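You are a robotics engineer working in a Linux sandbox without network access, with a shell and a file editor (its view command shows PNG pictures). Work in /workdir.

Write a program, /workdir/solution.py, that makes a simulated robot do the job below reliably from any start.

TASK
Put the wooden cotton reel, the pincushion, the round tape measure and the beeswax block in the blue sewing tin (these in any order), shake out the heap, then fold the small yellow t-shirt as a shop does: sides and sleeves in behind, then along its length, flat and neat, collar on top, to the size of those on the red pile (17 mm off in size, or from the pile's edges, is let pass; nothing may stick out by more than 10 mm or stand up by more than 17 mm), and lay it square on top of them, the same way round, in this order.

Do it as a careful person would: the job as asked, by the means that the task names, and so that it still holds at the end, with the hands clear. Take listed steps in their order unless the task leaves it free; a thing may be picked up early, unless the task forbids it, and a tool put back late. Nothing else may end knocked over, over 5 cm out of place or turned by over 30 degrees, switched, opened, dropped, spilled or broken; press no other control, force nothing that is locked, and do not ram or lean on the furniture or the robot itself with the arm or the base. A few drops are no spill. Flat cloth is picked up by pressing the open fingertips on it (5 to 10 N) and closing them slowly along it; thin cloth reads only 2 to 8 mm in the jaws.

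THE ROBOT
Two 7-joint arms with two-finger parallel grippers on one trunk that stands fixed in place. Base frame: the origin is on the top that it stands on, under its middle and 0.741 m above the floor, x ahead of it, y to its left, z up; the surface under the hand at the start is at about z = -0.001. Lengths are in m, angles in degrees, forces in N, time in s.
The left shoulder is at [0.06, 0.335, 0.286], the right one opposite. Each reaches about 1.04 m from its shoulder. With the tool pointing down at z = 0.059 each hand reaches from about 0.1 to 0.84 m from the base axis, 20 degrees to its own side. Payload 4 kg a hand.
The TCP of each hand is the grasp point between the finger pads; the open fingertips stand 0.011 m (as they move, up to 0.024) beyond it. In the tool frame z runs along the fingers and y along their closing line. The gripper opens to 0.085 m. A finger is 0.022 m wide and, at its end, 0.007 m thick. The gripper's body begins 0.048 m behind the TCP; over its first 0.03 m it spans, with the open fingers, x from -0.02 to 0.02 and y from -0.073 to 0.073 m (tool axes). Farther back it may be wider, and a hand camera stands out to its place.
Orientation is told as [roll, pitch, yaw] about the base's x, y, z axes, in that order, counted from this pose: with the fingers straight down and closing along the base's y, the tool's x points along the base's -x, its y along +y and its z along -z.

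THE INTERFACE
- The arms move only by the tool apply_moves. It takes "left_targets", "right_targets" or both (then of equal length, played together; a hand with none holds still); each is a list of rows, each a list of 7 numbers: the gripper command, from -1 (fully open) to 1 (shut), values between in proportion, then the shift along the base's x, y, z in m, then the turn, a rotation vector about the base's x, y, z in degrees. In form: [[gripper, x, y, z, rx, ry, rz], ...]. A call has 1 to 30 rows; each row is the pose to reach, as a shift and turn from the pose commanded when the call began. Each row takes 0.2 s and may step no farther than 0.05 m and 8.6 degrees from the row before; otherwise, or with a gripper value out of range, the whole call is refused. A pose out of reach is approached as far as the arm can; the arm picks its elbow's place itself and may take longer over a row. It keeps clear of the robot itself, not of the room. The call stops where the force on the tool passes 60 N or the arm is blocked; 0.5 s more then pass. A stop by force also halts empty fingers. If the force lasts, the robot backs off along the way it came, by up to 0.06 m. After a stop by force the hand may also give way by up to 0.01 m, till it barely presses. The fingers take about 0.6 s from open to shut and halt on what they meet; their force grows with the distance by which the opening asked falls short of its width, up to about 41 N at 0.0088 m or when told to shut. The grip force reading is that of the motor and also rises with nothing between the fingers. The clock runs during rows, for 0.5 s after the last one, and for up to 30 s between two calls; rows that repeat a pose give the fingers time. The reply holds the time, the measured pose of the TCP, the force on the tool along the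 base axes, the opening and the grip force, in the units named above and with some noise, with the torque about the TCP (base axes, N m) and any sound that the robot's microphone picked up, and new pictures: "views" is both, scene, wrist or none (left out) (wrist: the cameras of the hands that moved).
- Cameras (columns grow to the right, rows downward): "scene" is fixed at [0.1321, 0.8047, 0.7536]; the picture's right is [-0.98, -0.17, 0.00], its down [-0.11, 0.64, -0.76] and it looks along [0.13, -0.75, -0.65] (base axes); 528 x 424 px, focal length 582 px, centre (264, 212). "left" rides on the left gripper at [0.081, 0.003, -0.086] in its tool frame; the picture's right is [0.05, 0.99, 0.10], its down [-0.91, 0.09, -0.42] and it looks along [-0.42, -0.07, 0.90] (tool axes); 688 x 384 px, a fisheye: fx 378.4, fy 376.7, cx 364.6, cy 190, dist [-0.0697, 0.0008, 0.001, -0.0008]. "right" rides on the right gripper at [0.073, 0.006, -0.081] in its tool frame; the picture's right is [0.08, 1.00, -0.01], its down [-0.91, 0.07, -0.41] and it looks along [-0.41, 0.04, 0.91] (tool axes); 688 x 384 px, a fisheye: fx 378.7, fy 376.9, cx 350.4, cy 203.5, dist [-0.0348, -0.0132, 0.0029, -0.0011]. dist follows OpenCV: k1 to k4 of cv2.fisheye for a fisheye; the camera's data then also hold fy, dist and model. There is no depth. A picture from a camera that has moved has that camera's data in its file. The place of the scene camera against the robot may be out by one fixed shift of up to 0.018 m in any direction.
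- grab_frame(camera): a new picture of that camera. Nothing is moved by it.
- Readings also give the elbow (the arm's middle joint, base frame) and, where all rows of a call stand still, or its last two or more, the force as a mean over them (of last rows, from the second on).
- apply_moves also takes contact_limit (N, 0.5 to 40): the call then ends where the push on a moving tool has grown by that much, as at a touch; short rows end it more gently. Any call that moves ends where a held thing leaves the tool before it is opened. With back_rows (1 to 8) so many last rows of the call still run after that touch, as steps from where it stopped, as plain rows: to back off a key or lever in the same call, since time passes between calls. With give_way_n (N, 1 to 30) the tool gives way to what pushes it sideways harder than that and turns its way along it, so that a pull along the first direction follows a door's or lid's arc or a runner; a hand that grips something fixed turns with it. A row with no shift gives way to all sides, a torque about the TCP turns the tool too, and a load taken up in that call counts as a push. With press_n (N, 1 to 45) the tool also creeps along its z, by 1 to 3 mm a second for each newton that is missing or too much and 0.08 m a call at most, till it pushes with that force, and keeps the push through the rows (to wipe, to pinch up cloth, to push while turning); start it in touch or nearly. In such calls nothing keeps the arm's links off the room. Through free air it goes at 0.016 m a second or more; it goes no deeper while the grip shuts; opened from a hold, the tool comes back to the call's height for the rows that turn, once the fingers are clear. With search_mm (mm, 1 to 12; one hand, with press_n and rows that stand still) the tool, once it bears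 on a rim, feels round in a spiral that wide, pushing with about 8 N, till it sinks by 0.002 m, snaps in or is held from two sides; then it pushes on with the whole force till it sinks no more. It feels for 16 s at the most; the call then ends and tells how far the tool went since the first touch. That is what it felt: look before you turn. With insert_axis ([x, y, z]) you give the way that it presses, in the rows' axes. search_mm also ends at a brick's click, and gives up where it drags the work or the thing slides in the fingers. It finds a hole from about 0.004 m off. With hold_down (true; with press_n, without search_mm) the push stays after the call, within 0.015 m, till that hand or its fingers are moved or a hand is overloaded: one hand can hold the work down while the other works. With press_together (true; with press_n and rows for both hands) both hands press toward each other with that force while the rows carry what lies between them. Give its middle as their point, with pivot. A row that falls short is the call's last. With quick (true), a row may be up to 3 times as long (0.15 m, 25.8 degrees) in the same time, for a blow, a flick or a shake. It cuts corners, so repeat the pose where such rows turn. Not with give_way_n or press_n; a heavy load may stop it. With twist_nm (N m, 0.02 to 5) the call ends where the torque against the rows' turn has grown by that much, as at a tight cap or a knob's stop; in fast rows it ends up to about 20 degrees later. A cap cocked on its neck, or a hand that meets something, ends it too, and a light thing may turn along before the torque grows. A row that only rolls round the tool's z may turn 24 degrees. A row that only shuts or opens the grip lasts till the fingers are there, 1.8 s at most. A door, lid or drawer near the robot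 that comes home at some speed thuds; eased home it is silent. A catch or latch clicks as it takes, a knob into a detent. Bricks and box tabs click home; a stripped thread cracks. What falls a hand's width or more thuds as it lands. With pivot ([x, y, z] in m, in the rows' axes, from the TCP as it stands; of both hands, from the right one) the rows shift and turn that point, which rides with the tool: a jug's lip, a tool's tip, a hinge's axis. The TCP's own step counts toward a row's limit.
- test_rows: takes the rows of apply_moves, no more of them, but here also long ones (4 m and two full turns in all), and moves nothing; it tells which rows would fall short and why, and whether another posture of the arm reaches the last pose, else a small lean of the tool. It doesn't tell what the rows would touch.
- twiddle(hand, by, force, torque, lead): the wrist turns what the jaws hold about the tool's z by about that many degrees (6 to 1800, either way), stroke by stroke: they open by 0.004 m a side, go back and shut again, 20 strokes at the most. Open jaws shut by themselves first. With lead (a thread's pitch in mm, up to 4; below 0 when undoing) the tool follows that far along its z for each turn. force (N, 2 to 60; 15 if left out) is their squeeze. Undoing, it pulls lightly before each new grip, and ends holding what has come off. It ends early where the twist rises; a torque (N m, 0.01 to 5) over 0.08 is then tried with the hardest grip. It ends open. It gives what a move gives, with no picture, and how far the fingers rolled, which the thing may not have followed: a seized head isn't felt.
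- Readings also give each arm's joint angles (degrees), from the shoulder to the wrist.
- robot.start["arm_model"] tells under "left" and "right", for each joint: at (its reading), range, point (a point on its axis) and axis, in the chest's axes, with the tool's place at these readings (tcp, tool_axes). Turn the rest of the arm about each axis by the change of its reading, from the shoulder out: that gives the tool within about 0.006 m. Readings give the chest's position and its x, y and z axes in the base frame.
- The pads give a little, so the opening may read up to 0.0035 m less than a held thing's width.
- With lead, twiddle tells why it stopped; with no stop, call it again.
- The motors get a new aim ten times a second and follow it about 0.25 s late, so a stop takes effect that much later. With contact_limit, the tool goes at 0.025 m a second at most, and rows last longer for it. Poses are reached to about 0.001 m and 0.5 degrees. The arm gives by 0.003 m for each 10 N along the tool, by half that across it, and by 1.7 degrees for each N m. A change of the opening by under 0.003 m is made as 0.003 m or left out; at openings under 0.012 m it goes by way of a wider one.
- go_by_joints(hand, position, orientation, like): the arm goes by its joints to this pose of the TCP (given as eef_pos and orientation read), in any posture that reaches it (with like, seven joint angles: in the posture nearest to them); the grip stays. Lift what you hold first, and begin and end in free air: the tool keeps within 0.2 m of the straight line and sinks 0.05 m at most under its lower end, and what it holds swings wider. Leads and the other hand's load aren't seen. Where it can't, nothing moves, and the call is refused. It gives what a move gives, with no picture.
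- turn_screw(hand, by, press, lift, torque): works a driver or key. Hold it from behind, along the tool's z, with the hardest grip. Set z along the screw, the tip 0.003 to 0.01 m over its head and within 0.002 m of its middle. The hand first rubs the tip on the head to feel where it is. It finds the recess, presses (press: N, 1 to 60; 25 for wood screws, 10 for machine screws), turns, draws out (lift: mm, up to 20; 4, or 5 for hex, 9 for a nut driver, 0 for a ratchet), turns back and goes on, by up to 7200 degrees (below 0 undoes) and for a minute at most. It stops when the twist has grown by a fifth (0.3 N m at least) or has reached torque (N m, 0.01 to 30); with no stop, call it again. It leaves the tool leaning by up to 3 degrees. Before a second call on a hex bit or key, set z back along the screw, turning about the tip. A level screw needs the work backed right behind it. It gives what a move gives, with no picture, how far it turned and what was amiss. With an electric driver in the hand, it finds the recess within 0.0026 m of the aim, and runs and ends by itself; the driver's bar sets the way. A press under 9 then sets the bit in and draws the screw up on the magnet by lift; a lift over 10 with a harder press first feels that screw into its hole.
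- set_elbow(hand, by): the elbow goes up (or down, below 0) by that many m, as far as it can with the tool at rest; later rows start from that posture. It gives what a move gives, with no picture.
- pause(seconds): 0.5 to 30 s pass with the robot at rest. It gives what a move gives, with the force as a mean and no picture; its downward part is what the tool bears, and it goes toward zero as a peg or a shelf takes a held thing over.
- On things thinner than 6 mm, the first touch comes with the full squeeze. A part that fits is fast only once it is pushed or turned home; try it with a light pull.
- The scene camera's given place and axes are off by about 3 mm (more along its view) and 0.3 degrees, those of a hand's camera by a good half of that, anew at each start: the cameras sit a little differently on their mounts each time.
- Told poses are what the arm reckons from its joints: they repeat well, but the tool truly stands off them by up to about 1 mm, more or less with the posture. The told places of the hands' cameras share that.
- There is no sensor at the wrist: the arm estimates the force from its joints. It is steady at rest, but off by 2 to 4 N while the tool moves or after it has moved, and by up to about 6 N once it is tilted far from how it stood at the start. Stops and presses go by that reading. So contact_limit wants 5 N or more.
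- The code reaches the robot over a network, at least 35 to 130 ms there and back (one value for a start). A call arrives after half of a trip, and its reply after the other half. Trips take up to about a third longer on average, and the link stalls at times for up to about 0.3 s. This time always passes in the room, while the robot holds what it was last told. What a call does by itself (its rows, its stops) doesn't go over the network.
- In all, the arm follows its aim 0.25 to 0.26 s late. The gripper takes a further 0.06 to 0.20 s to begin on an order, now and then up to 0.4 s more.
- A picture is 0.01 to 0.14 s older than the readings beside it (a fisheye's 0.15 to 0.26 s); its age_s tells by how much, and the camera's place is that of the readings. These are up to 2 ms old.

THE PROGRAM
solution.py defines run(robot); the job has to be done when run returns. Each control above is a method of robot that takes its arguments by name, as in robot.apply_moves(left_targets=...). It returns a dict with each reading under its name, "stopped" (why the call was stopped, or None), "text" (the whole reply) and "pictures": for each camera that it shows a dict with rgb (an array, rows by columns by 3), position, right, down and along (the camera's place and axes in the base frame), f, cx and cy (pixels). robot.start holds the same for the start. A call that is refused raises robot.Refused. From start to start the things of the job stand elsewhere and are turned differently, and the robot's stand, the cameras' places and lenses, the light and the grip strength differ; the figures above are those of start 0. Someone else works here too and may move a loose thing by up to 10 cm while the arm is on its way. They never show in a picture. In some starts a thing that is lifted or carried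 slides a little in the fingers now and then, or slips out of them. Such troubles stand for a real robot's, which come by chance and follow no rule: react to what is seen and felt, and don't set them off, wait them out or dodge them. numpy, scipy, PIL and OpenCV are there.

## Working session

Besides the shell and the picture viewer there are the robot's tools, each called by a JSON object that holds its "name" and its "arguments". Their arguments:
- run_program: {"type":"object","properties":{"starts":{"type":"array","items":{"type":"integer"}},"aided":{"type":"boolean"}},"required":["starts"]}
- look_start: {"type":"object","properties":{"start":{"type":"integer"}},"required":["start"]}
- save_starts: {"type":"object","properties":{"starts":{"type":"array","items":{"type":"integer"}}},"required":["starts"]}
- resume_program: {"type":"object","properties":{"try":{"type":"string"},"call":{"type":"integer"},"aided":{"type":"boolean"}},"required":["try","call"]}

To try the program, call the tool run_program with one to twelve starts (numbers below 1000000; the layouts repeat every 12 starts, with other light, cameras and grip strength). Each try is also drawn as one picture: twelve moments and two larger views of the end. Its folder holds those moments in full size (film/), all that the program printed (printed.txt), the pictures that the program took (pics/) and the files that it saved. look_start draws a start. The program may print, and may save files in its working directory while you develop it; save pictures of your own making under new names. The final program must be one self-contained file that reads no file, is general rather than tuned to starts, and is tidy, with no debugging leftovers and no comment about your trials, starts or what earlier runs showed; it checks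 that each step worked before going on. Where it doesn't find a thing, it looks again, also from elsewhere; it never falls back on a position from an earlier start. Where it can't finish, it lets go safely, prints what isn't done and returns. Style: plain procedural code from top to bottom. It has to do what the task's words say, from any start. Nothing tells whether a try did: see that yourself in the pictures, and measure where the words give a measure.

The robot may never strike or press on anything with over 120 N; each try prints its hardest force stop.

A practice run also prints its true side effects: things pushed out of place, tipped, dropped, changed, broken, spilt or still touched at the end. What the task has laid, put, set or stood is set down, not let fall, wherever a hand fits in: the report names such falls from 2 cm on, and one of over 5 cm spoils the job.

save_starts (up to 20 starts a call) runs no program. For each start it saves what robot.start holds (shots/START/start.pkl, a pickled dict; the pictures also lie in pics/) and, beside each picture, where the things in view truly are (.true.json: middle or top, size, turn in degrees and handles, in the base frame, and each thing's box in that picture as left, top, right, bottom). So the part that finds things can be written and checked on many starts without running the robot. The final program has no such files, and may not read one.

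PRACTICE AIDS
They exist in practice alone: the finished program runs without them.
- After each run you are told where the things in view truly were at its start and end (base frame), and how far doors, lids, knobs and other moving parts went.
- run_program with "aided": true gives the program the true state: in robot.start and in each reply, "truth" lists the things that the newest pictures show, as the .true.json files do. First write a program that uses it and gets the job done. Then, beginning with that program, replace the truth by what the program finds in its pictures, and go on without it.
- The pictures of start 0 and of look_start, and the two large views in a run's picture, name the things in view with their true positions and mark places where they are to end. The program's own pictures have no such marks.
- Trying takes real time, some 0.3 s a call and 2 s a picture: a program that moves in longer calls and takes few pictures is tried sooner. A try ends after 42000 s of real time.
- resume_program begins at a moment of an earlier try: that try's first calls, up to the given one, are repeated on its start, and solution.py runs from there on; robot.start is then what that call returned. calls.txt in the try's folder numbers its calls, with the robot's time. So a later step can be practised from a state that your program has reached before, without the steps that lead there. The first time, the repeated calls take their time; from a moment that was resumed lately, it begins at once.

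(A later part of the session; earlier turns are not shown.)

View /workdir/pics/lefts.png

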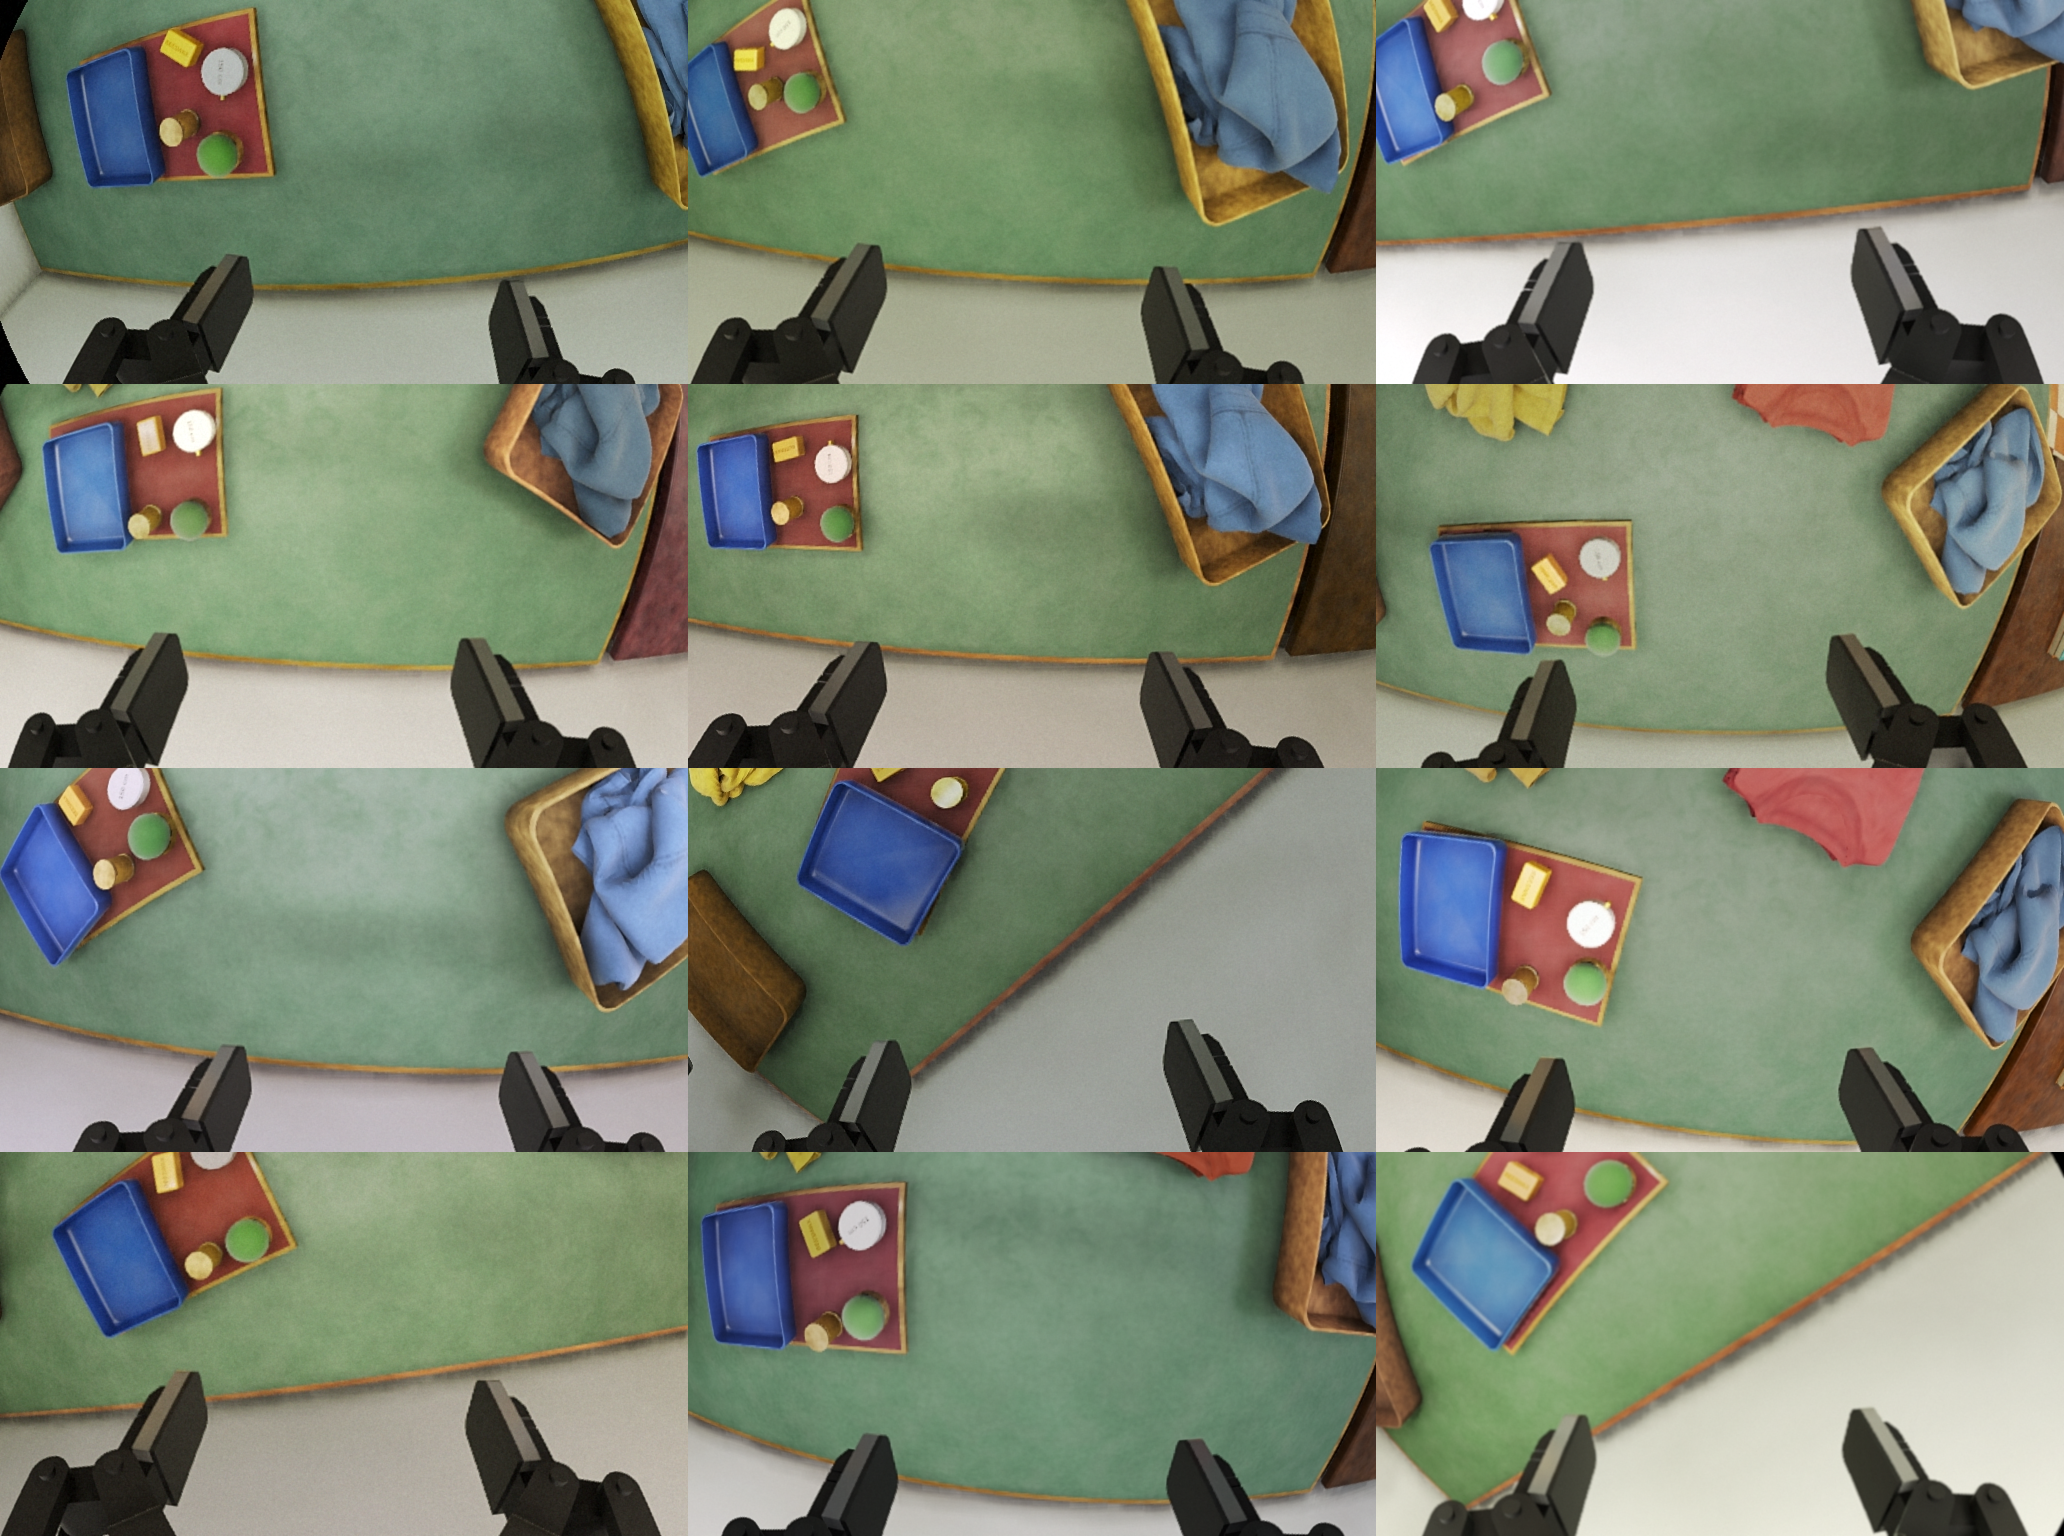

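{"name": "save_starts", "arguments": {"starts": [12,24,16,28,19,31]}}

```text
shots/12: start.pkl, pics/000_scene.true.json, pics/000_right.true.json, pics/000_left.true.json
shots/24: start.pkl, pics/000_scene.true.json, pics/000_right.true.json, pics/000_left.true.json
shots/16: start.pkl, pics/000_scene.true.json, pics/000_right.true.json, pics/000_left.true.json
shots/28: start.pkl, pics/000_scene.true.json, pics/000_right.true.json, pics/000_left.true.json
shots/19: start.pkl, pics/000_scene.true.json, pics/000_right.true.json, pics/000_left.true.json
shots/31: start.pkl, pics/000_scene.true.json, pics/000_right.true.json, pics/000_left.true.json
```

```bash
cd /workdir && cat > solution.py <<'EOF'
import numpy as np, pickle, time
from scipy.spatial.transform import Rotation as Rot

def run(robot):
    r = robot.start
    shots = []
    def pose(h):
        return np.array(r[h+'_eef_pos']), Rot.from_euler('xyz', r[h+'_orientation'], degrees=True)
    def go(goals, views=None):
        nonlocal r
        n = 1
        d = {}
        for h, (p, R) in goals.items():
            p0, R0 = pose(h)
            dp = np.array(p) - p0
            dr = (R * R0.inv()).as_rotvec(degrees=True)
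            d[h] = (dp, dr)
            n = max(n, int(np.ceil(np.linalg.norm(dp) / 0.048)), int(np.ceil(np.linalg.norm(dr) / 8.4)))
        kw = {h + '_targets': [[-1, *(dp * k / n), *(dr * k / n)] for k in list(range(1, n + 1)) + [n]] for h, (dp, dr) in d.items()}
        if views: kw['views'] = views
        t = time.time()
        r = robot.apply_moves(**kw)
        print('call', n, round(time.time() - t, 2), r['t'], r['stopped'], r['left_eef_pos'], r['left_orientation'], r['left_joint angles'], r['right_eef_pos'], r['right_orientation'], r['right_joint angles'])
        if views: shots.append({k: v for k, v in r.items()})
    E = lambda *a: Rot.from_euler('xyz', a, degrees=True)
    go({'left': ([0.30, 0.20, 0.50], E(0, 24, 0)), 'right': ([0.30, -0.15, 0.50], E(0, 24, 0))}, 'both')
    print(r['text'])
    go({'left': ([0.30, 0.58, 0.50], E(0, 24, 0)), 'right': ([0.30, -0.50, 0.50], E(0, 24, 0))}, 'wrist')
    pickle.dump(shots, open('shots.pkl', 'wb'))
EOF
cat > show_truth.py <<'EOF'
import json,pickle,sys
for i in map(int,sys.argv[1:]):
    T={}
    for c in ['scene','left','right']:
        for t in json.load(open(f'shots/{i}/pics/000_{c}.true.json'))['things']:
            t.pop('box',None)
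            T[json.dumps(t)]=t
    s=pickle.load(open(f'shots/{i}/start.pkl','rb'))
    print('---',i,s['left_eef_pos'],s['right_eef_pos'],s['pictures']['scene']['position'])
    for t in sorted(T.values(),key=lambda t:t['name']):
        if 'inside' in t['name'] or 'shorts' in t['name']: continue
        print(' ',t['name'],*[f'{v}' for k,v in t.items() if k in('centre','yaw','neck','own_corners')])
EOF
```

```text
(no output)
```

```bash
cd /workdir && python3 show_truth.py 0 12 24 4 16 28 7 19 31
```

```text
--- 0 [0.4028, 0.4809, 0.2908] [0.3769, 0.0072, 0.3581] [0.1321 0.8047 0.7536]
  beeswax block [0.333, 0.249, 0.02] 60.0
  blue sewing tin [0.415, 0.13, 0.028] 97.0
  dark willow basket [0.402, -0.233, 0.037] 14.0
  folded red t-shirt [0.081, 0.527, 0.031] -99.0
  folded red t-shirt [0.08, 0.523, 0.009] -101.0
  mending board [0.407, 0.199, 0.005] -83.0
  pincushion [0.454, 0.296, 0.03] 8.0
  round tape measure [0.363, 0.304, 0.019] -3.0
  small yellow t-shirt [0.125, 0.166, 0.031] [[0.135, 0.086, 0.001], [0.121, 0.158, 0.001], [0.223, 0.223, 0.0], [0.051, 0.104, 0.0]] [0.142, 0.253, 0.005]
  wooden cotton reel [0.423, 0.25, 0.031] 168.0
--- 12 [0.427, 0.5907, 0.3367] [0.3723, 0.0534, 0.2592] [0.1909 0.9388 0.7196]
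  beeswax block [0.333, 0.249, 0.018] 60.0
  blue sewing tin [0.415, 0.13, 0.025] 97.0
  dark willow basket [0.402, -0.233, 0.034] 14.0
  mending board [0.407, 0.199, 0.002] -83.0
  pincushion [0.454, 0.296, 0.028] 8.0
  round tape measure [0.363, 0.304, 0.017] -3.0
  small yellow t-shirt [0.125, 0.166, 0.029] [[0.135, 0.086, -0.002], [0.121, 0.158, -0.002], [0.223, 0.223, -0.002], [0.051, 0.104, -0.002]] [0.142, 0.253, 0.002]
  wicker basket [0.272, 0.846, 0.034] 35.0
  wooden cotton reel [0.423, 0.25, 0.029] 168.0
--- 24 [0.4097, 0.4508, 0.3718] [0.376, 0.0155, 0.3626] [0.0947 1.06   0.965 ]
  beeswax block [0.333, 0.249, 0.016] 60.0
  blue sewing tin [0.415, 0.13, 0.023] 97.0
  dark willow basket [0.402, -0.233, 0.032] 14.0
  mending board [0.407, 0.199, 0.0] -83.0
  pincushion [0.454, 0.296, 0.026] 8.0
  round tape measure [0.363, 0.304, 0.015] -3.0
  small yellow t-shirt [0.125, 0.166, 0.026] [[0.135, 0.086, -0.004], [0.121, 0.158, -0.004], [0.223, 0.223, -0.004], [0.051, 0.104, -0.004]] [0.142, 0.253, 0.0]
  wooden cotton reel [0.423, 0.25, 0.027] 168.0
--- 4 [0.4572, -0.045, 0.3872] [0.3592, -0.514, 0.3531] [-0.2529 -0.6853  0.7081]
  beeswax block [0.394, -0.371, 0.015] -83.0
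  blue sewing tin [0.448, -0.483, 0.023] 88.0
  folded red t-shirt [0.201, -0.106, 0.025] -79.0
  mending board [0.45, -0.413, 0.0] -92.0
  pincushion [0.503, -0.293, 0.025] -141.0
  round tape measure [0.422, -0.298, 0.014] -178.0
  small yellow t-shirt [0.158, -0.46, 0.026] [[0.159, -0.541, -0.004], [0.154, -0.467, -0.005], [0.263, -0.415, -0.005], [0.078, -0.513, -0.005]] [0.184, -0.375, 0.0]
  wooden cotton reel [0.48, -0.374, 0.026] -80.0
--- 16 [0.4596, -0.0165, 0.3586] [0.3794, -0.5914, 0.3697] [-0.1229 -0.8774  0.6371]
  beeswax block [0.394, -0.371, 0.011] -83.0
  blue sewing tin [0.448, -0.483, 0.019] 88.0
  dark willow basket [0.284, -0.821, 0.028] 0.0
  folded red t-shirt [0.201, -0.106, 0.021] -79.0
  mending board [0.45, -0.413, -0.004] -92.0
  pincushion [0.503, -0.293, 0.021] -141.0
  round tape measure [0.422, -0.298, 0.01] -178.0
  small yellow t-shirt [0.158, -0.46, 0.022] [[0.159, -0.541, -0.008], [0.154, -0.467, -0.008], [0.263, -0.415, -0.009], [0.078, -0.513, -0.009]] [0.184, -0.375, -0.004]
  wicker basket [0.38, 0.212, 0.028] 29.0
  wooden cotton reel [0.48, -0.374, 0.022] -80.0
--- 28 [0.452, -0.0851, 0.2937] [0.3729, -0.5041, 0.3729] [-0.189  -0.7414  0.7275]
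  beeswax block [0.394, -0.371, 0.02] -83.0
  blue sewing tin [0.448, -0.483, 0.027] 88.0
  folded red t-shirt [0.201, -0.106, 0.03] -79.0
  folded red t-shirt [0.205, -0.105, 0.009] -80.0
  mending board [0.45, -0.413, 0.004] -92.0
  pincushion [0.503, -0.293, 0.03] -141.0
  round tape measure [0.422, -0.298, 0.019] -178.0
  small yellow t-shirt [0.158, -0.46, 0.03] [[0.159, -0.541, 0.0], [0.154, -0.467, 0.0], [0.263, -0.415, 0.0], [0.078, -0.513, 0.0]] [0.184, -0.375, 0.004]
  wicker basket [0.38, 0.212, 0.036] 29.0
  wooden cotton reel [0.48, -0.374, 0.031] -80.0
--- 7 [0.4041, 0.219, 0.3538] [0.4494, -0.0964, 0.3152] [-0.2498  0.3661  0.73  ]
  beeswax block [0.285, 0.079, 0.015] -70.0
  blue sewing tin [0.395, 0.043, 0.023] 142.0
  dark willow basket [0.517, -0.305, 0.032] 36.0
  mending board [0.33, 0.077, 0.0] -33.0
  pincushion [0.247, 0.173, 0.025] 81.0
  round tape measure [0.21, 0.102, 0.014] 67.0
  small yellow t-shirt [0.171, -0.161, 0.026] [[0.237, -0.208, -0.004], [0.174, -0.169, -0.004], [0.196, -0.05, -0.005], [0.167, -0.257, -0.005]] [0.117, -0.091, 0.0]
  wooden cotton reel [0.332, 0.143, 0.026] 35.0
--- 19 [0.3741, 0.3352, 0.3261] [0.4531, -0.0788, 0.3268] [ 0.1885 -0.6884  0.6363]
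  beeswax block [0.285, 0.079, 0.012] -70.0
  blue sewing tin [0.395, 0.043, 0.019] 142.0
  dark willow basket [0.517, -0.305, 0.028] 36.0
  mending board [0.33, 0.077, -0.004] -33.0
  pincushion [0.247, 0.173, 0.022] 81.0
  round tape measure [0.21, 0.102, 0.011] 67.0
  small yellow t-shirt [0.171, -0.161, 0.022] [[0.237, -0.208, -0.008], [0.174, -0.169, -0.008], [0.196, -0.05, -0.008], [0.167, -0.257, -0.008]] [0.117, -0.091, -0.004]
  wooden cotton reel [0.332, 0.143, 0.023] 35.0
--- 31 [0.3999, 0.2267, 0.3123] [0.3692, -0.0722, 0.3874] [-0.2917  0.5471  1.1149]
  beeswax block [0.285, 0.079, 0.02] -70.0
  blue sewing tin [0.395, 0.043, 0.027] 142.0
  mending board [0.33, 0.077, 0.004] -33.0
  pincushion [0.247, 0.173, 0.03] 81.0
  round tape measure [0.21, 0.102, 0.019] 67.0
  small yellow t-shirt [0.171, -0.161, 0.031] [[0.237, -0.208, 0.0], [0.174, -0.169, 0.0], [0.196, -0.05, 0.0], [0.167, -0.257, 0.0]] [0.117, -0.091, 0.005]
  wooden cotton reel [0.331, 0.143, 0.031] 35.0
```

{"name": "run_program", "arguments": {"starts": [0], "aided": true}}

```text
start 0: the program ran to its end; ended at 6 s after 2 calls; force stops 0; side effects: none; picture: runs/004_start0/film.png
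truly, at the start (base frame, m): wooden cotton reel middle [0.423, 0.25, 0.031], turned 168.0 degrees; blue sewing tin inside top [0.415, 0.13, 0.014], turned 97.0 degrees; pincushion middle [0.454, 0.296, 0.03], turned 8.0 degrees; round tape measure middle [0.363, 0.304, 0.019], turned -3.0 degrees; beeswax block middle [0.333, 0.249, 0.02], turned 60.0 degrees; small yellow t-shirt middle [0.125, 0.166, 0.031], its own corners (two of the hem, then the upper outer ends) [[0.135, 0.086, 0.001], [0.121, 0.158, 0.001], [0.223, 0.223, 0.0], [0.051, 0.104, 0.0]], the middle of its top edge [0.142, 0.253, 0.005], 21% lying open; blue sewing tin middle [0.415, 0.13, 0.028], turned 97.0 degrees; mending board middle [0.407, 0.199, 0.005], turned -83.0 degrees; folded red t-shirt middle [0.081, 0.527, 0.031], turned -99.0 degrees; dark willow basket middle [0.402, -0.233, 0.037], turned 14.0 degrees; folded red t-shirt middle [0.08, 0.523, 0.009], turned -101.0 degrees
truly, at the end (base frame, m): wooden cotton reel middle [0.423, 0.25, 0.031], turned 168.0 degrees; blue sewing tin inside top [0.415, 0.13, 0.014], turned 97.0 degrees; pincushion middle [0.454, 0.296, 0.03], turned 8.0 degrees; round tape measure middle [0.363, 0.304, 0.019], turned -3.0 degrees; beeswax block middle [0.333, 0.249, 0.02], turned 60.0 degrees; small yellow t-shirt middle [0.125, 0.166, 0.031], its own corners (two of the hem, then the upper outer ends) [[0.135, 0.086, 0.001], [0.121, 0.158, 0.001], [0.223, 0.223, 0.0], [0.051, 0.104, 0.0]], the middle of its top edge [0.142, 0.253, 0.005], 21% lying open
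call 8 4.11 3.8 stopped in row 7 (right hand): the arm was blocked (forearm on something outside); the commanded pose is now the measured one [0.3367, 0.3008, 0.4259] [0.1, 15.0, 0.1] [54.5, 7.9, 59.6, 81.6, -5.6, 109.3, -175.5] [0.3191, -0.0905, 0.4433] [-0.5, 16.3, 1.3] [8.7, 20.0, -42.4, 64.3, 1.5, 111.8, 131.1]
t: 3.8
left_eef_pos: [0.3367, 0.3008, 0.4259]
left_orientation: [0.1, 15.0, 0.1]
left_ft_force: [-0.5, 1.3, 0.9]
left_ft_torque: [-0.2, -0.29, -0.02]
left_finger_gap: 0.0851
left_gripper_force: 0.1
left_joint angles: [54.5, 7.9, 59.6, 81.6, -5.6, 109.3, -175.5]
left_elbow: [0.104, 0.2838, 0.702]
left hand out of reach, approached as far as the arm can: row 7 (row 7: joint 6, 7 at its end (1 is at the shoulder); short by 0.034 m and 3.0 degrees)
right_eef_pos: [0.3191, -0.0905, 0.4433]
right_orientation: [-0.5, 16.3, 1.3]
right_ft_force: [0.0, -0.1, -0.8]
right_ft_torque: [0.24, 0.1, -0.12]
right_finger_gap: 0.0851
right_gripper_force: 0.1
right_joint angles: [8.7, 20.0, -42.4, 64.3, 1.5, 111.8, 131.1]
right_elbow: [0.2002, -0.316, 0.6831]
right hand out of reach, approached as far as the arm can: row 7 (row 7: joint 6 at its end (1 is at the shoulder); short by 0.01 m and 2.0 degrees)
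left joints allow a turn about the tool's z of: [350.0, 0.0]
right joints allow a turn about the tool's z of: [320.0, -70.0]
the right forearm leant on something, up to 48 N
chest position: [-0.0001, -0.0, 0.2857]
chest axes: [[1.0, -0.0001, 0.0], [0.0001, 1.0, 0.0], [0.0, 0.0, 1.0]]
hardest press of base, trunk or arm so far: 45 N
stops so far: 1
stopped in row 7 (right hand): the arm was blocked (forearm on something outside); the commanded pose is now the measured one
call 9 2.62 5.8 stopped in row 4 (left hand): the arm was blocked; the commanded pose is now the measured one [0.3233, 0.3981, 0.4511] [-0.3, 18.2, -0.2] [42.0, 11.9, 69.2, 76.3, -3.2, 115.7, -152.5] [0.312, -0.2325, 0.4622] [0.2, 18.8, 1.1] [-19.1, 11.3, -44.9, 71.8, -0.2, 117.2, 154.7]
```

View /workdir/runs/004_start0/film.png

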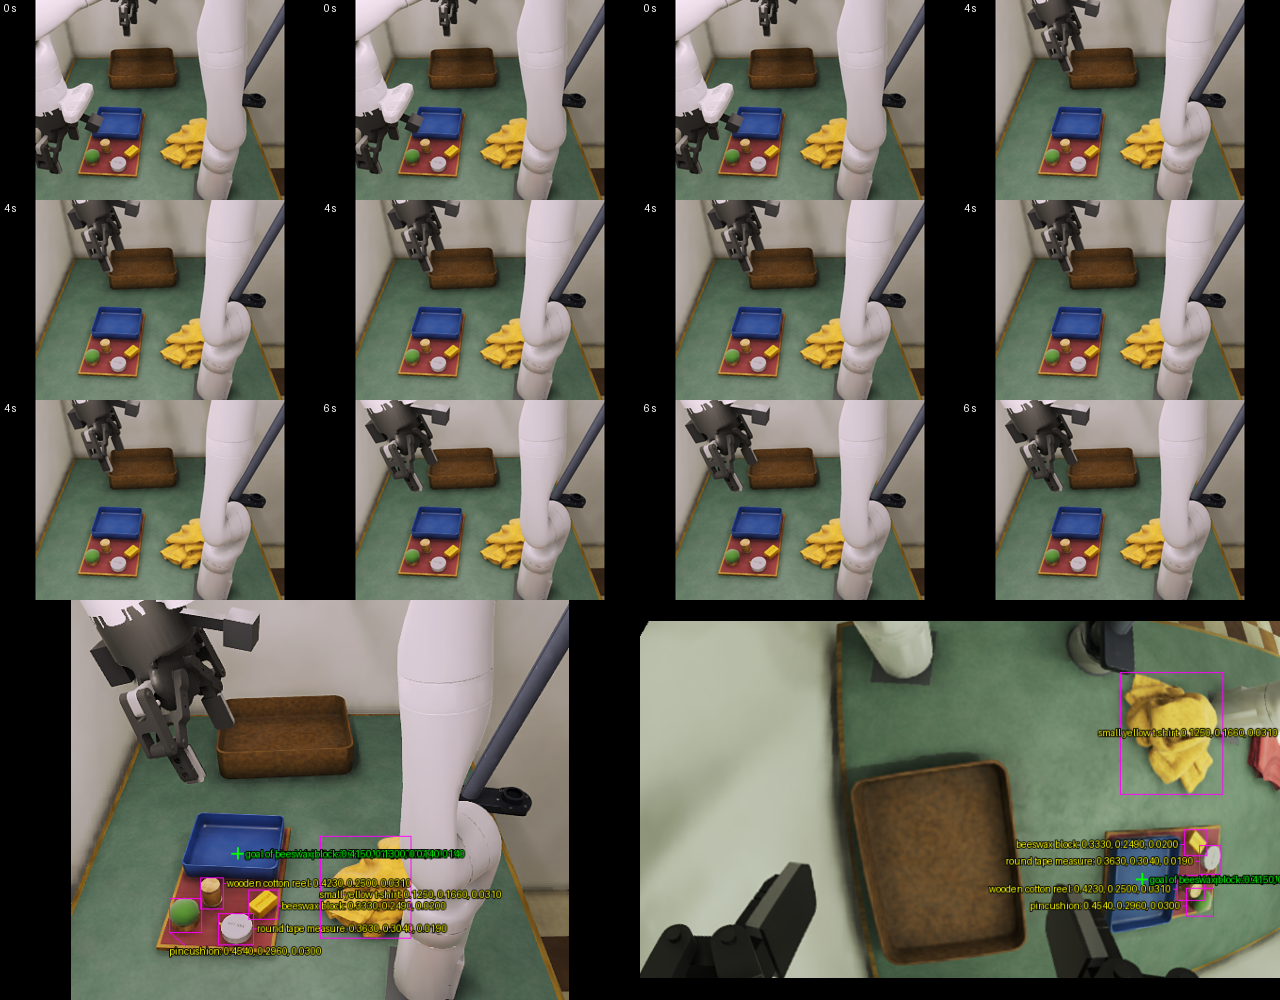

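```bash
cd /workdir && find runs/004_start0 -type f | head -50; cat runs/004_start0/calls.txt | cut -c1-300; python3 -c "
from PIL import Image
import glob
fs=sorted(glob.glob('runs/004_start0/pics/*.png'))
print(fs)
fs=[f for f in fs if '/000' not in f]
W=Image.new('RGB',(688*2,424*3))
for i,f in enumerate(fs): W.paste(Image.open(f),(688*(i%2),424*(i//2)))
W.save('pics/a.png')"
```

```text
runs/004_start0/film/01_0s.png
runs/004_start0/film/07_4s.png
runs/004_start0/film/05_4s.png
runs/004_start0/film/11_6s.png
runs/004_start0/film/04_4s.png
runs/004_start0/film/02_0s.png
runs/004_start0/film/08_4s.png
runs/004_start0/film/00_0s.png
runs/004_start0/film/10_6s.png
runs/004_start0/film/09_6s.png
runs/004_start0/film/06_4s.png
runs/004_start0/film/03_4s.png
runs/004_start0/calls.txt
runs/004_start0/solution.py
runs/004_start0/printed.txt
runs/004_start0/shots.pkl
runs/004_start0/pics/001_scene.png
runs/004_start0/pics/001_right.png
runs/004_start0/pics/002_left.png
runs/004_start0/pics/000_scene.png
runs/004_start0/pics/000_left.json
runs/004_start0/pics/001_right.json
runs/004_start0/pics/000_left.png
runs/004_start0/pics/000_scene.json
runs/004_start0/pics/000_right.png
runs/004_start0/pics/001_left.png
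runs/004_start0/pics/002_left.json
runs/004_start0/pics/002_right.png
runs/004_start0/pics/002_right.json
runs/004_start0/pics/001_left.json
runs/004_start0/pics/001_scene.json
runs/004_start0/pics/000_right.json
runs/004_start0/film.png
1 3.8 s apply_moves
2 5.8 s apply_moves
['runs/004_start0/pics/000_left.png', 'runs/004_start0/pics/000_right.png', 'runs/004_start0/pics/000_scene.png', 'runs/004_start0/pics/001_left.png', 'runs/004_start0/pics/001_right.png', 'runs/004_start0/pics/001_scene.png', 'runs/004_start0/pics/002_left.png', 'runs/004_start0/pics/002_right.png']
```

View /workdir/pics/a.png

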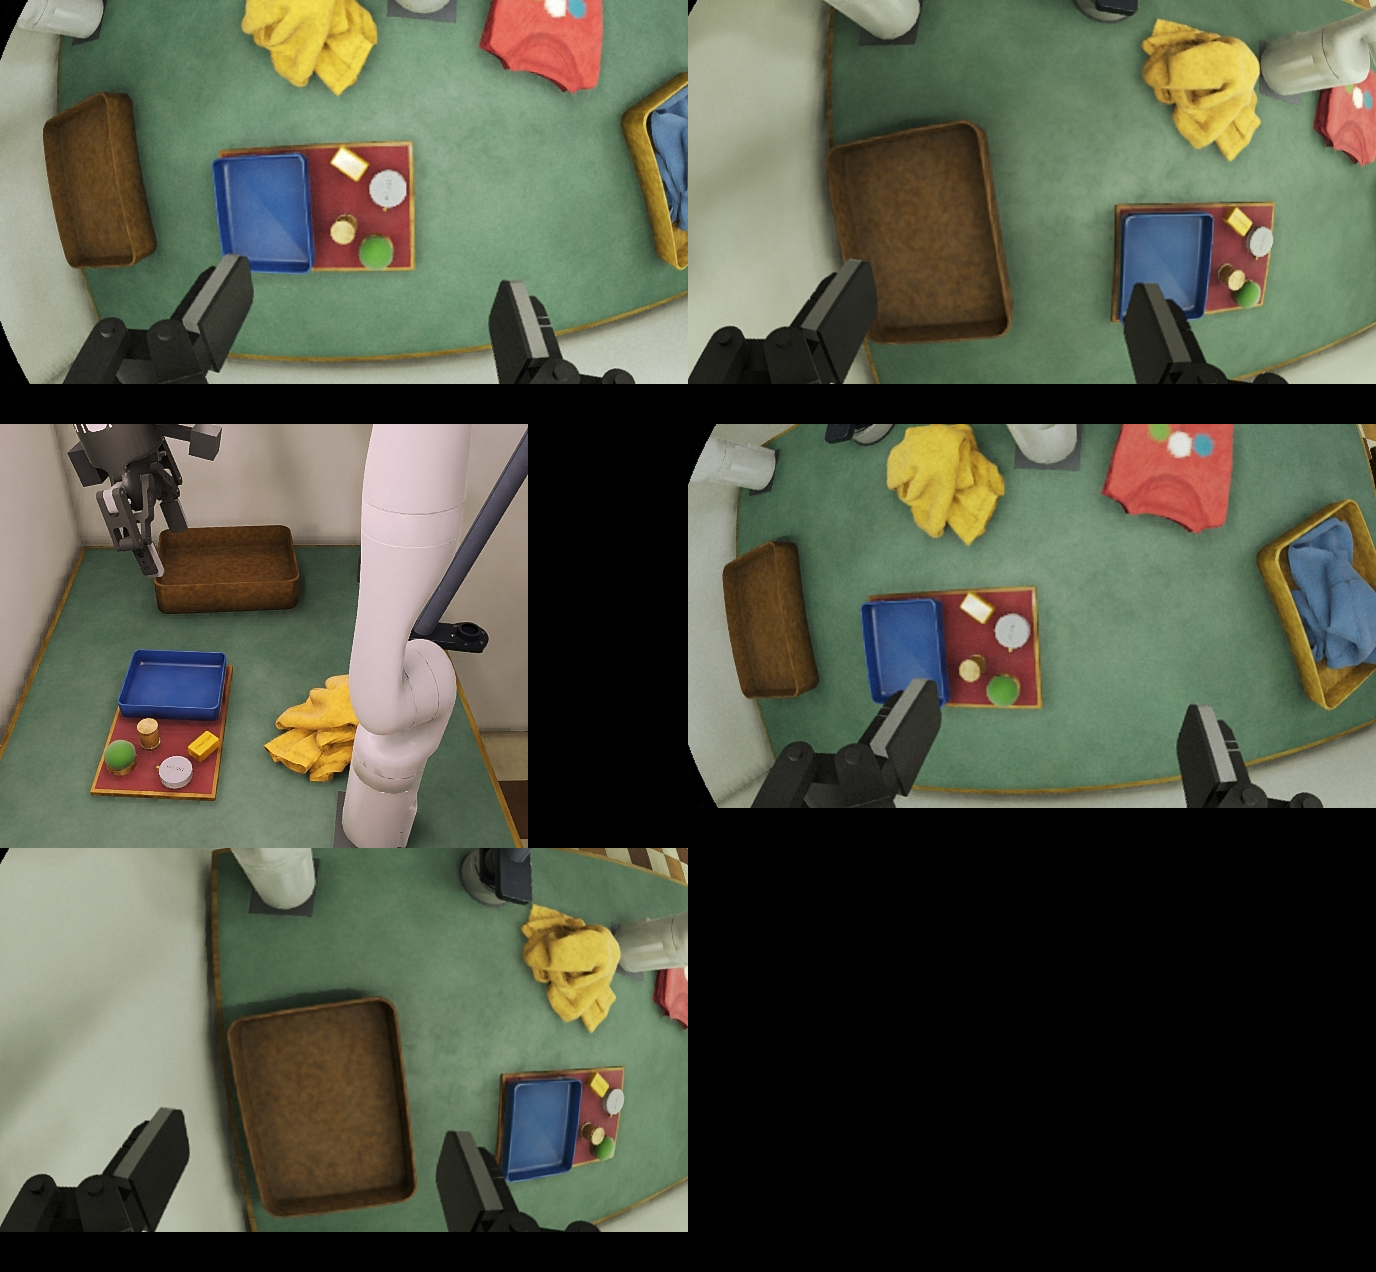

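```bash
mkdir -p /workdir/dev && cd /workdir && cat > dev/geo.py <<'EOF'
import numpy as np, cv2
def project(cam, P):
    d = np.asarray(P, float) - cam['position']
    x, y, z = d @ cam['right'], d @ cam['down'], d @ cam['along']
    if cam.get('model') == 'fisheye':
        r = np.hypot(x, y) + 1e-12
        t = np.arctan2(r, z)
        k = cam['dist']
        s = t * (1 + k[0] * t**2 + k[1] * t**4 + k[2] * t**6 + k[3] * t**8) / r
        s = np.where(t < 1.15, s, 1e6)
        return np.stack([cam['cx'] + cam['f'] * x * s, cam['cy'] + cam['fy'] * y * s], -1)
    z = np.maximum(z, 1e-6)
    return np.stack([cam['cx'] + cam['f'] * x / z, cam['cy'] + cam.get('fy', cam['f']) * y / z], -1)
def topdown(cam, z, x0=-0.25, x1=0.85, y0=-0.6, y1=1.1, res=0.0025):
    # rows: x decreasing downward; columns: y decreasing rightwards
    xs = np.arange(x1, x0, -res); ys = np.arange(y1, y0, -res)
    X, Y = np.meshgrid(xs, ys, indexing='ij')
    uv = project(cam, np.stack([X, Y, np.full_like(X, z)], -1)).astype(np.float32)
    h, w = cam['rgb'].shape[:2]
    ok = (uv[..., 0] > 0) & (uv[..., 0] < w - 1) & (uv[..., 1] > 0) & (uv[..., 1] < h - 1)
    uv[~ok] = -10
    return cv2.remap(cam['rgb'], uv[..., 0], uv[..., 1], cv2.INTER_LINEAR), ok
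EOF
cat > dev/maps0.py <<'EOF'
import sys; sys.path.insert(0,'dev')
from geo import *
import pickle
from PIL import Image
res=0.004
tiles=[]
for i in range(12):
    s=pickle.load(open(f'shots/{i}/start.pkl','rb'))
    y1=0.6 if i==4 else 1.1
    out=None
    for c in ['scene','right','left']:
        im,ok=topdown(s['pictures'][c],-0.005,y0=y1-1.8,y1=y1,x0=-0.3,x1=0.9,res=res)
        if out is None: out=im
        out[ok]=im[ok]
    out=np.ascontiguousarray(out)
    px=lambda x,y:(int((y1-y)/res),int((0.9-x)/res))
    for sy in(0.33,-0.33):
        cv2.circle(out,px(0.06,sy),int(0.05/res),(255,0,255),1)
        cv2.circle(out,px(0.06,sy),int(0.73/res),(255,255,0),1)
        cv2.circle(out,px(0.06,sy),int(0.92/res),(255,128,0),1)
    cv2.circle(out,px(0,0),4,(255,0,255),-1)
    cv2.putText(out,str(i),(5,20),0,0.7,(255,0,0),2)
    tiles.append(out[:300,:450])
Image.fromarray(np.vstack([np.hstack(tiles[k*4:k*4+4]) for k in range(3)])).save('pics/a.png')
EOF
python3 dev/maps0.py
```

```text
(no output)
```

View /workdir/pics/a.png

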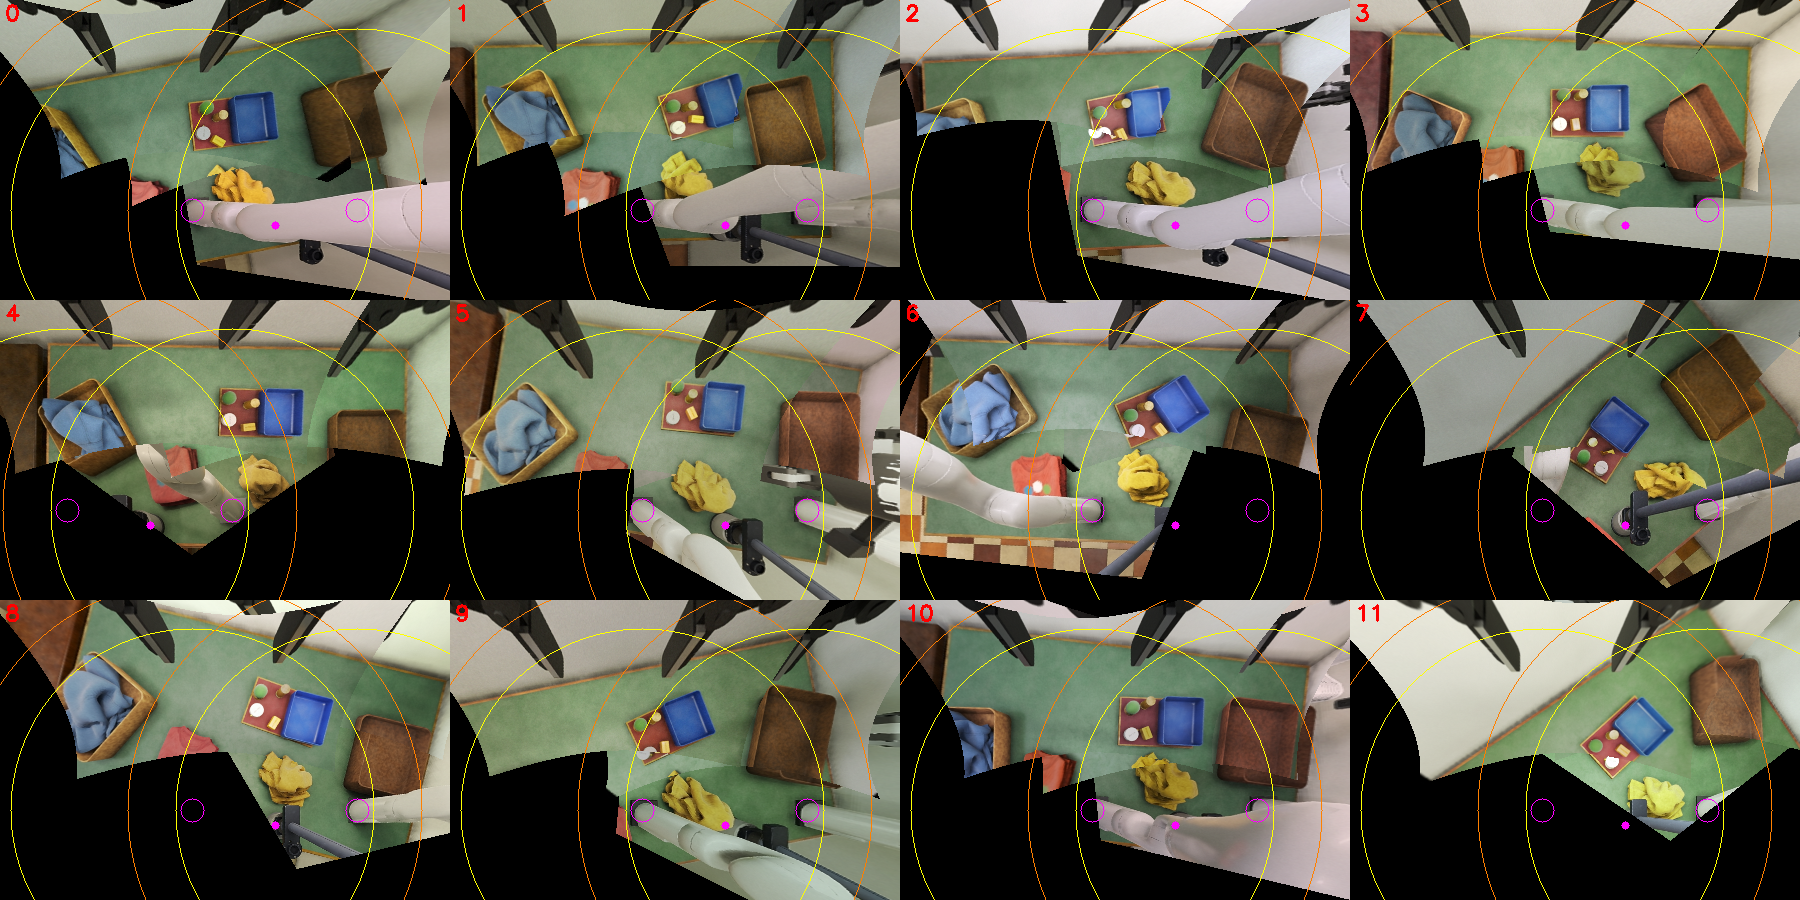

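```bash
cd /workdir && cat > dev/lib0.py <<'EOF'
import numpy as np, cv2, pickle, time, json
from scipy.spatial.transform import Rotation as Rot
S = {}
DOWN = np.diag([-1.0, 1.0, -1.0])
def init(robot):
    S['robot'] = robot; S['r'] = robot.start; S['shots'] = []; S['log'] = []; S['n'] = 0
    S['grip'] = {h: (1.0 if robot.start[h + '_finger_gap'] < 0.03 else -1.0) for h in ('left', 'right')}
    S['t0'] = time.time()
def pose(h):
    r = S['r']
    return np.array(r[h + '_eef_pos']), Rot.from_euler('xyz', r[h + '_orientation'], degrees=True)
def ori(yaw, tilt=0, toward=0):
    """tool turned by yaw, then its fingers leant by tilt toward the compass direction"""
    a = np.radians(toward)
    return Rot.from_rotvec(np.radians(tilt) * np.array([np.sin(a), -np.cos(a), 0])) * Rot.from_euler('z', yaw, degrees=True)
def note(name, r, t, hands):
    S['n'] += 1
    s = f"[{S['n']}] {name} real {time.time()-t:.1f} t {r['t']}"
    for h in hands:
        s += f" | {h[0]} {r[h+'_eef_pos']} gap {r[h+'_finger_gap']} F {r[h+'_ft_force']} q {[round(x) for x in r[h+'_joint angles']]}"
    if S.get('verbose', True): print(s)
    for l in r['text'].split('\n'):
        if not l.startswith(('t:', 'left_', 'right_', 'chest', 'left joints allow', 'right joints allow', 'truth', 'hardest', 'stops so')): print('    ', l[:200])
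def call(name, hands, **kw):
    t = time.time()
    q0 = {h: S['r'][h + '_joint angles'] for h in hands}
    r = getattr(S['robot'], name)(**kw)
    S['r'] = r
    S['log'].append((name, kw, q0, {h: r[h + '_joint angles'] for h in hands}))
    note(name, r, t, hands)
    return r
def move(step=0.045, turn=8.0, hold=0, opts={}, **paths):
    """paths: hand -> list of (pos, rot, grip); None keeps the value"""
    paths = {h: (p if isinstance(p, list) else [p]) for h, p in paths.items()}
    cur = {h: (*pose(h), S['grip'][h]) for h in paths}
    seq = {h: [] for h in paths}
    for k in range(max(len(p) for p in paths.values())):
        nxt = {}; n = 1
        for h, p in paths.items():
            w = tuple(p[min(k, len(p) - 1)]) + (None, None)
            nxt[h] = (cur[h][0] if w[0] is None else np.array(w[0], float), cur[h][1] if w[1] is None else w[1], cur[h][2] if w[2] is None else w[2])
            n = max(n, int(np.ceil(np.linalg.norm(nxt[h][0] - cur[h][0]) / step)), int(np.ceil(np.degrees((nxt[h][1] * cur[h][1].inv()).magnitude()) / turn)))
        for h in paths:
            rv = (nxt[h][1] * cur[h][1].inv()).as_rotvec()
            for i in range(1, n + 1):
                f = i / n
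                seq[h].append((cur[h][0] + f * (nxt[h][0] - cur[h][0]), Rot.from_rotvec(rv * f) * cur[h][1], cur[h][2] + f * (nxt[h][2] - cur[h][2])))
        cur = nxt
    for h in seq: seq[h] += [seq[h][-1]] * hold
    N = len(next(iter(seq.values())))
    for a in range(0, N, 30):
        kw = dict(opts)
        for h in seq:
            p0, R0 = pose(h) if a == 0 else seq[h][a - 1][:2]
            kw[h + '_targets'] = [[float(np.clip(g, -1, 1)), *(p - p0), *(R * R0.inv()).as_rotvec(degrees=True)] for p, R, g in seq[h][a:a + 30]]
            S['grip'][h] = kw[h + '_targets'][-1][0]
        r = call('apply_moves', list(seq), **kw)
        if r['stopped']: break
    return r
def gap2cmd(g): return 1 - 2 * g / 0.085
def like(h, p, R):
    sy = 0.335 if h == 'left' else -0.335
    M = R.as_matrix() @ DOWN
    w = np.array(p) - 0.31 * M[:, 2] - [0.06, sy, 0.286]
    az = np.arctan2(w[1], w[0]); d = min(np.linalg.norm(w), 0.733)
    el = np.pi - np.arccos((0.421**2 + 0.314**2 - d * d) / (2 * 0.421 * 0.314))
    q2 = np.arctan2(np.hypot(w[0], w[1]), w[2]) - np.arccos((0.421**2 + d * d - 0.314**2) / (2 * 0.421 * d))
    return [float(x) for x in np.degrees([-az if h == 'left' else az, q2, 0, el, 0, np.pi - q2 - el, 0])]
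def goj(h, p, R):
    return call('go_by_joints', [h], hand=h, position=[float(x) for x in p], orientation=[float(x) for x in R.as_euler('xyz', degrees=True)], like=like(h, p, R))
def snap(*cams):
    for c in cams:
        t = time.time()
        r = S['robot'].grab_frame(camera=c)
        S['n'] += 1
        tr = [x for x in r.get('truth', []) if 'yellow' in x['name']] if isinstance(r.get('truth', []), list) else r.get('truth')
        S['shots'].append(dict(r['pictures'][c], cam=c, truth=r.get('truth'), reading={k: v for k, v in S['r'].items() if k not in ('pictures', 'text', 'truth')}))
        print(f"[{S['n']}] snap#{len(S['shots'])-1} {c} real {time.time()-t:.1f}", [{k: v for k, v in x.items() if k not in ('name', 'box', 'corners')} for x in tr[:1]] if c == cams[-1] else '')
    return S['shots'][-1]
def finish():
    pickle.dump(S['shots'], open('shots.pkl', 'wb')); pickle.dump(S['log'], open('log.pkl', 'wb'))
    print('real total', round(time.time() - S['t0']))
def run(robot):
    init(robot)
    try: main()
    finally: finish()
EOF
cat > dev/sheet.py <<'EOF'
import sys,pickle,glob,numpy as np,cv2
from PIL import Image
d=sorted(glob.glob('runs/*'))[-1] if len(sys.argv)<2 or sys.argv[1]=='-' else sorted(glob.glob(f'runs/{sys.argv[1]}*'))[-1]
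sh=pickle.load(open(d+'/shots.pkl','rb'))
idx=[int(a) for a in sys.argv[2:]] or range(len(sh))
n=len(idx); cols=1 if n==1 else 2 if n<=4 else 3
sc=1 if n<=6 else 0.8
w,h=int(688*sc),int(384*sc)
W=Image.new('RGB',(w*cols,h*((n+cols-1)//cols)))
for k,i in enumerate(idx):
    im=sh[i]['rgb']; f=h/im.shape[0]
    im=cv2.resize(im,None,fx=f,fy=f,interpolation=cv2.INTER_AREA).copy()
    cv2.putText(im,str(i),(5,22),0,0.7,(255,0,0),2)
    W.paste(Image.fromarray(im),(w*(k%cols),h*(k//cols)))
W.save('pics/a.png'); print(d,len(sh))
EOF
cat > dev/e.py <<'EOF'
def main():
    goj('right', [0.42, -0.25, 0.40], ori(-130, 20, 30))
    goj('left', [0.20, 0.0, 0.30], ori(110))
    snap('left', 'right')
    move(left=([0.175, -0.04, 0.08],))
    move(left=(None, None, 1), hold=4)
    snap('left')
    move(left=[([0.2, 0.0, 0.35],), ([0.4, 0.15, 0.62], ori(150, 40, -30))], hold=3)
    move(right=([0.42, -0.25, 0.35], ori(-90, 100, 90)))
    snap('scene', 'left', 'right')
EOF
cat dev/lib0.py dev/e.py > solution.py
```

```text
(no output)
```

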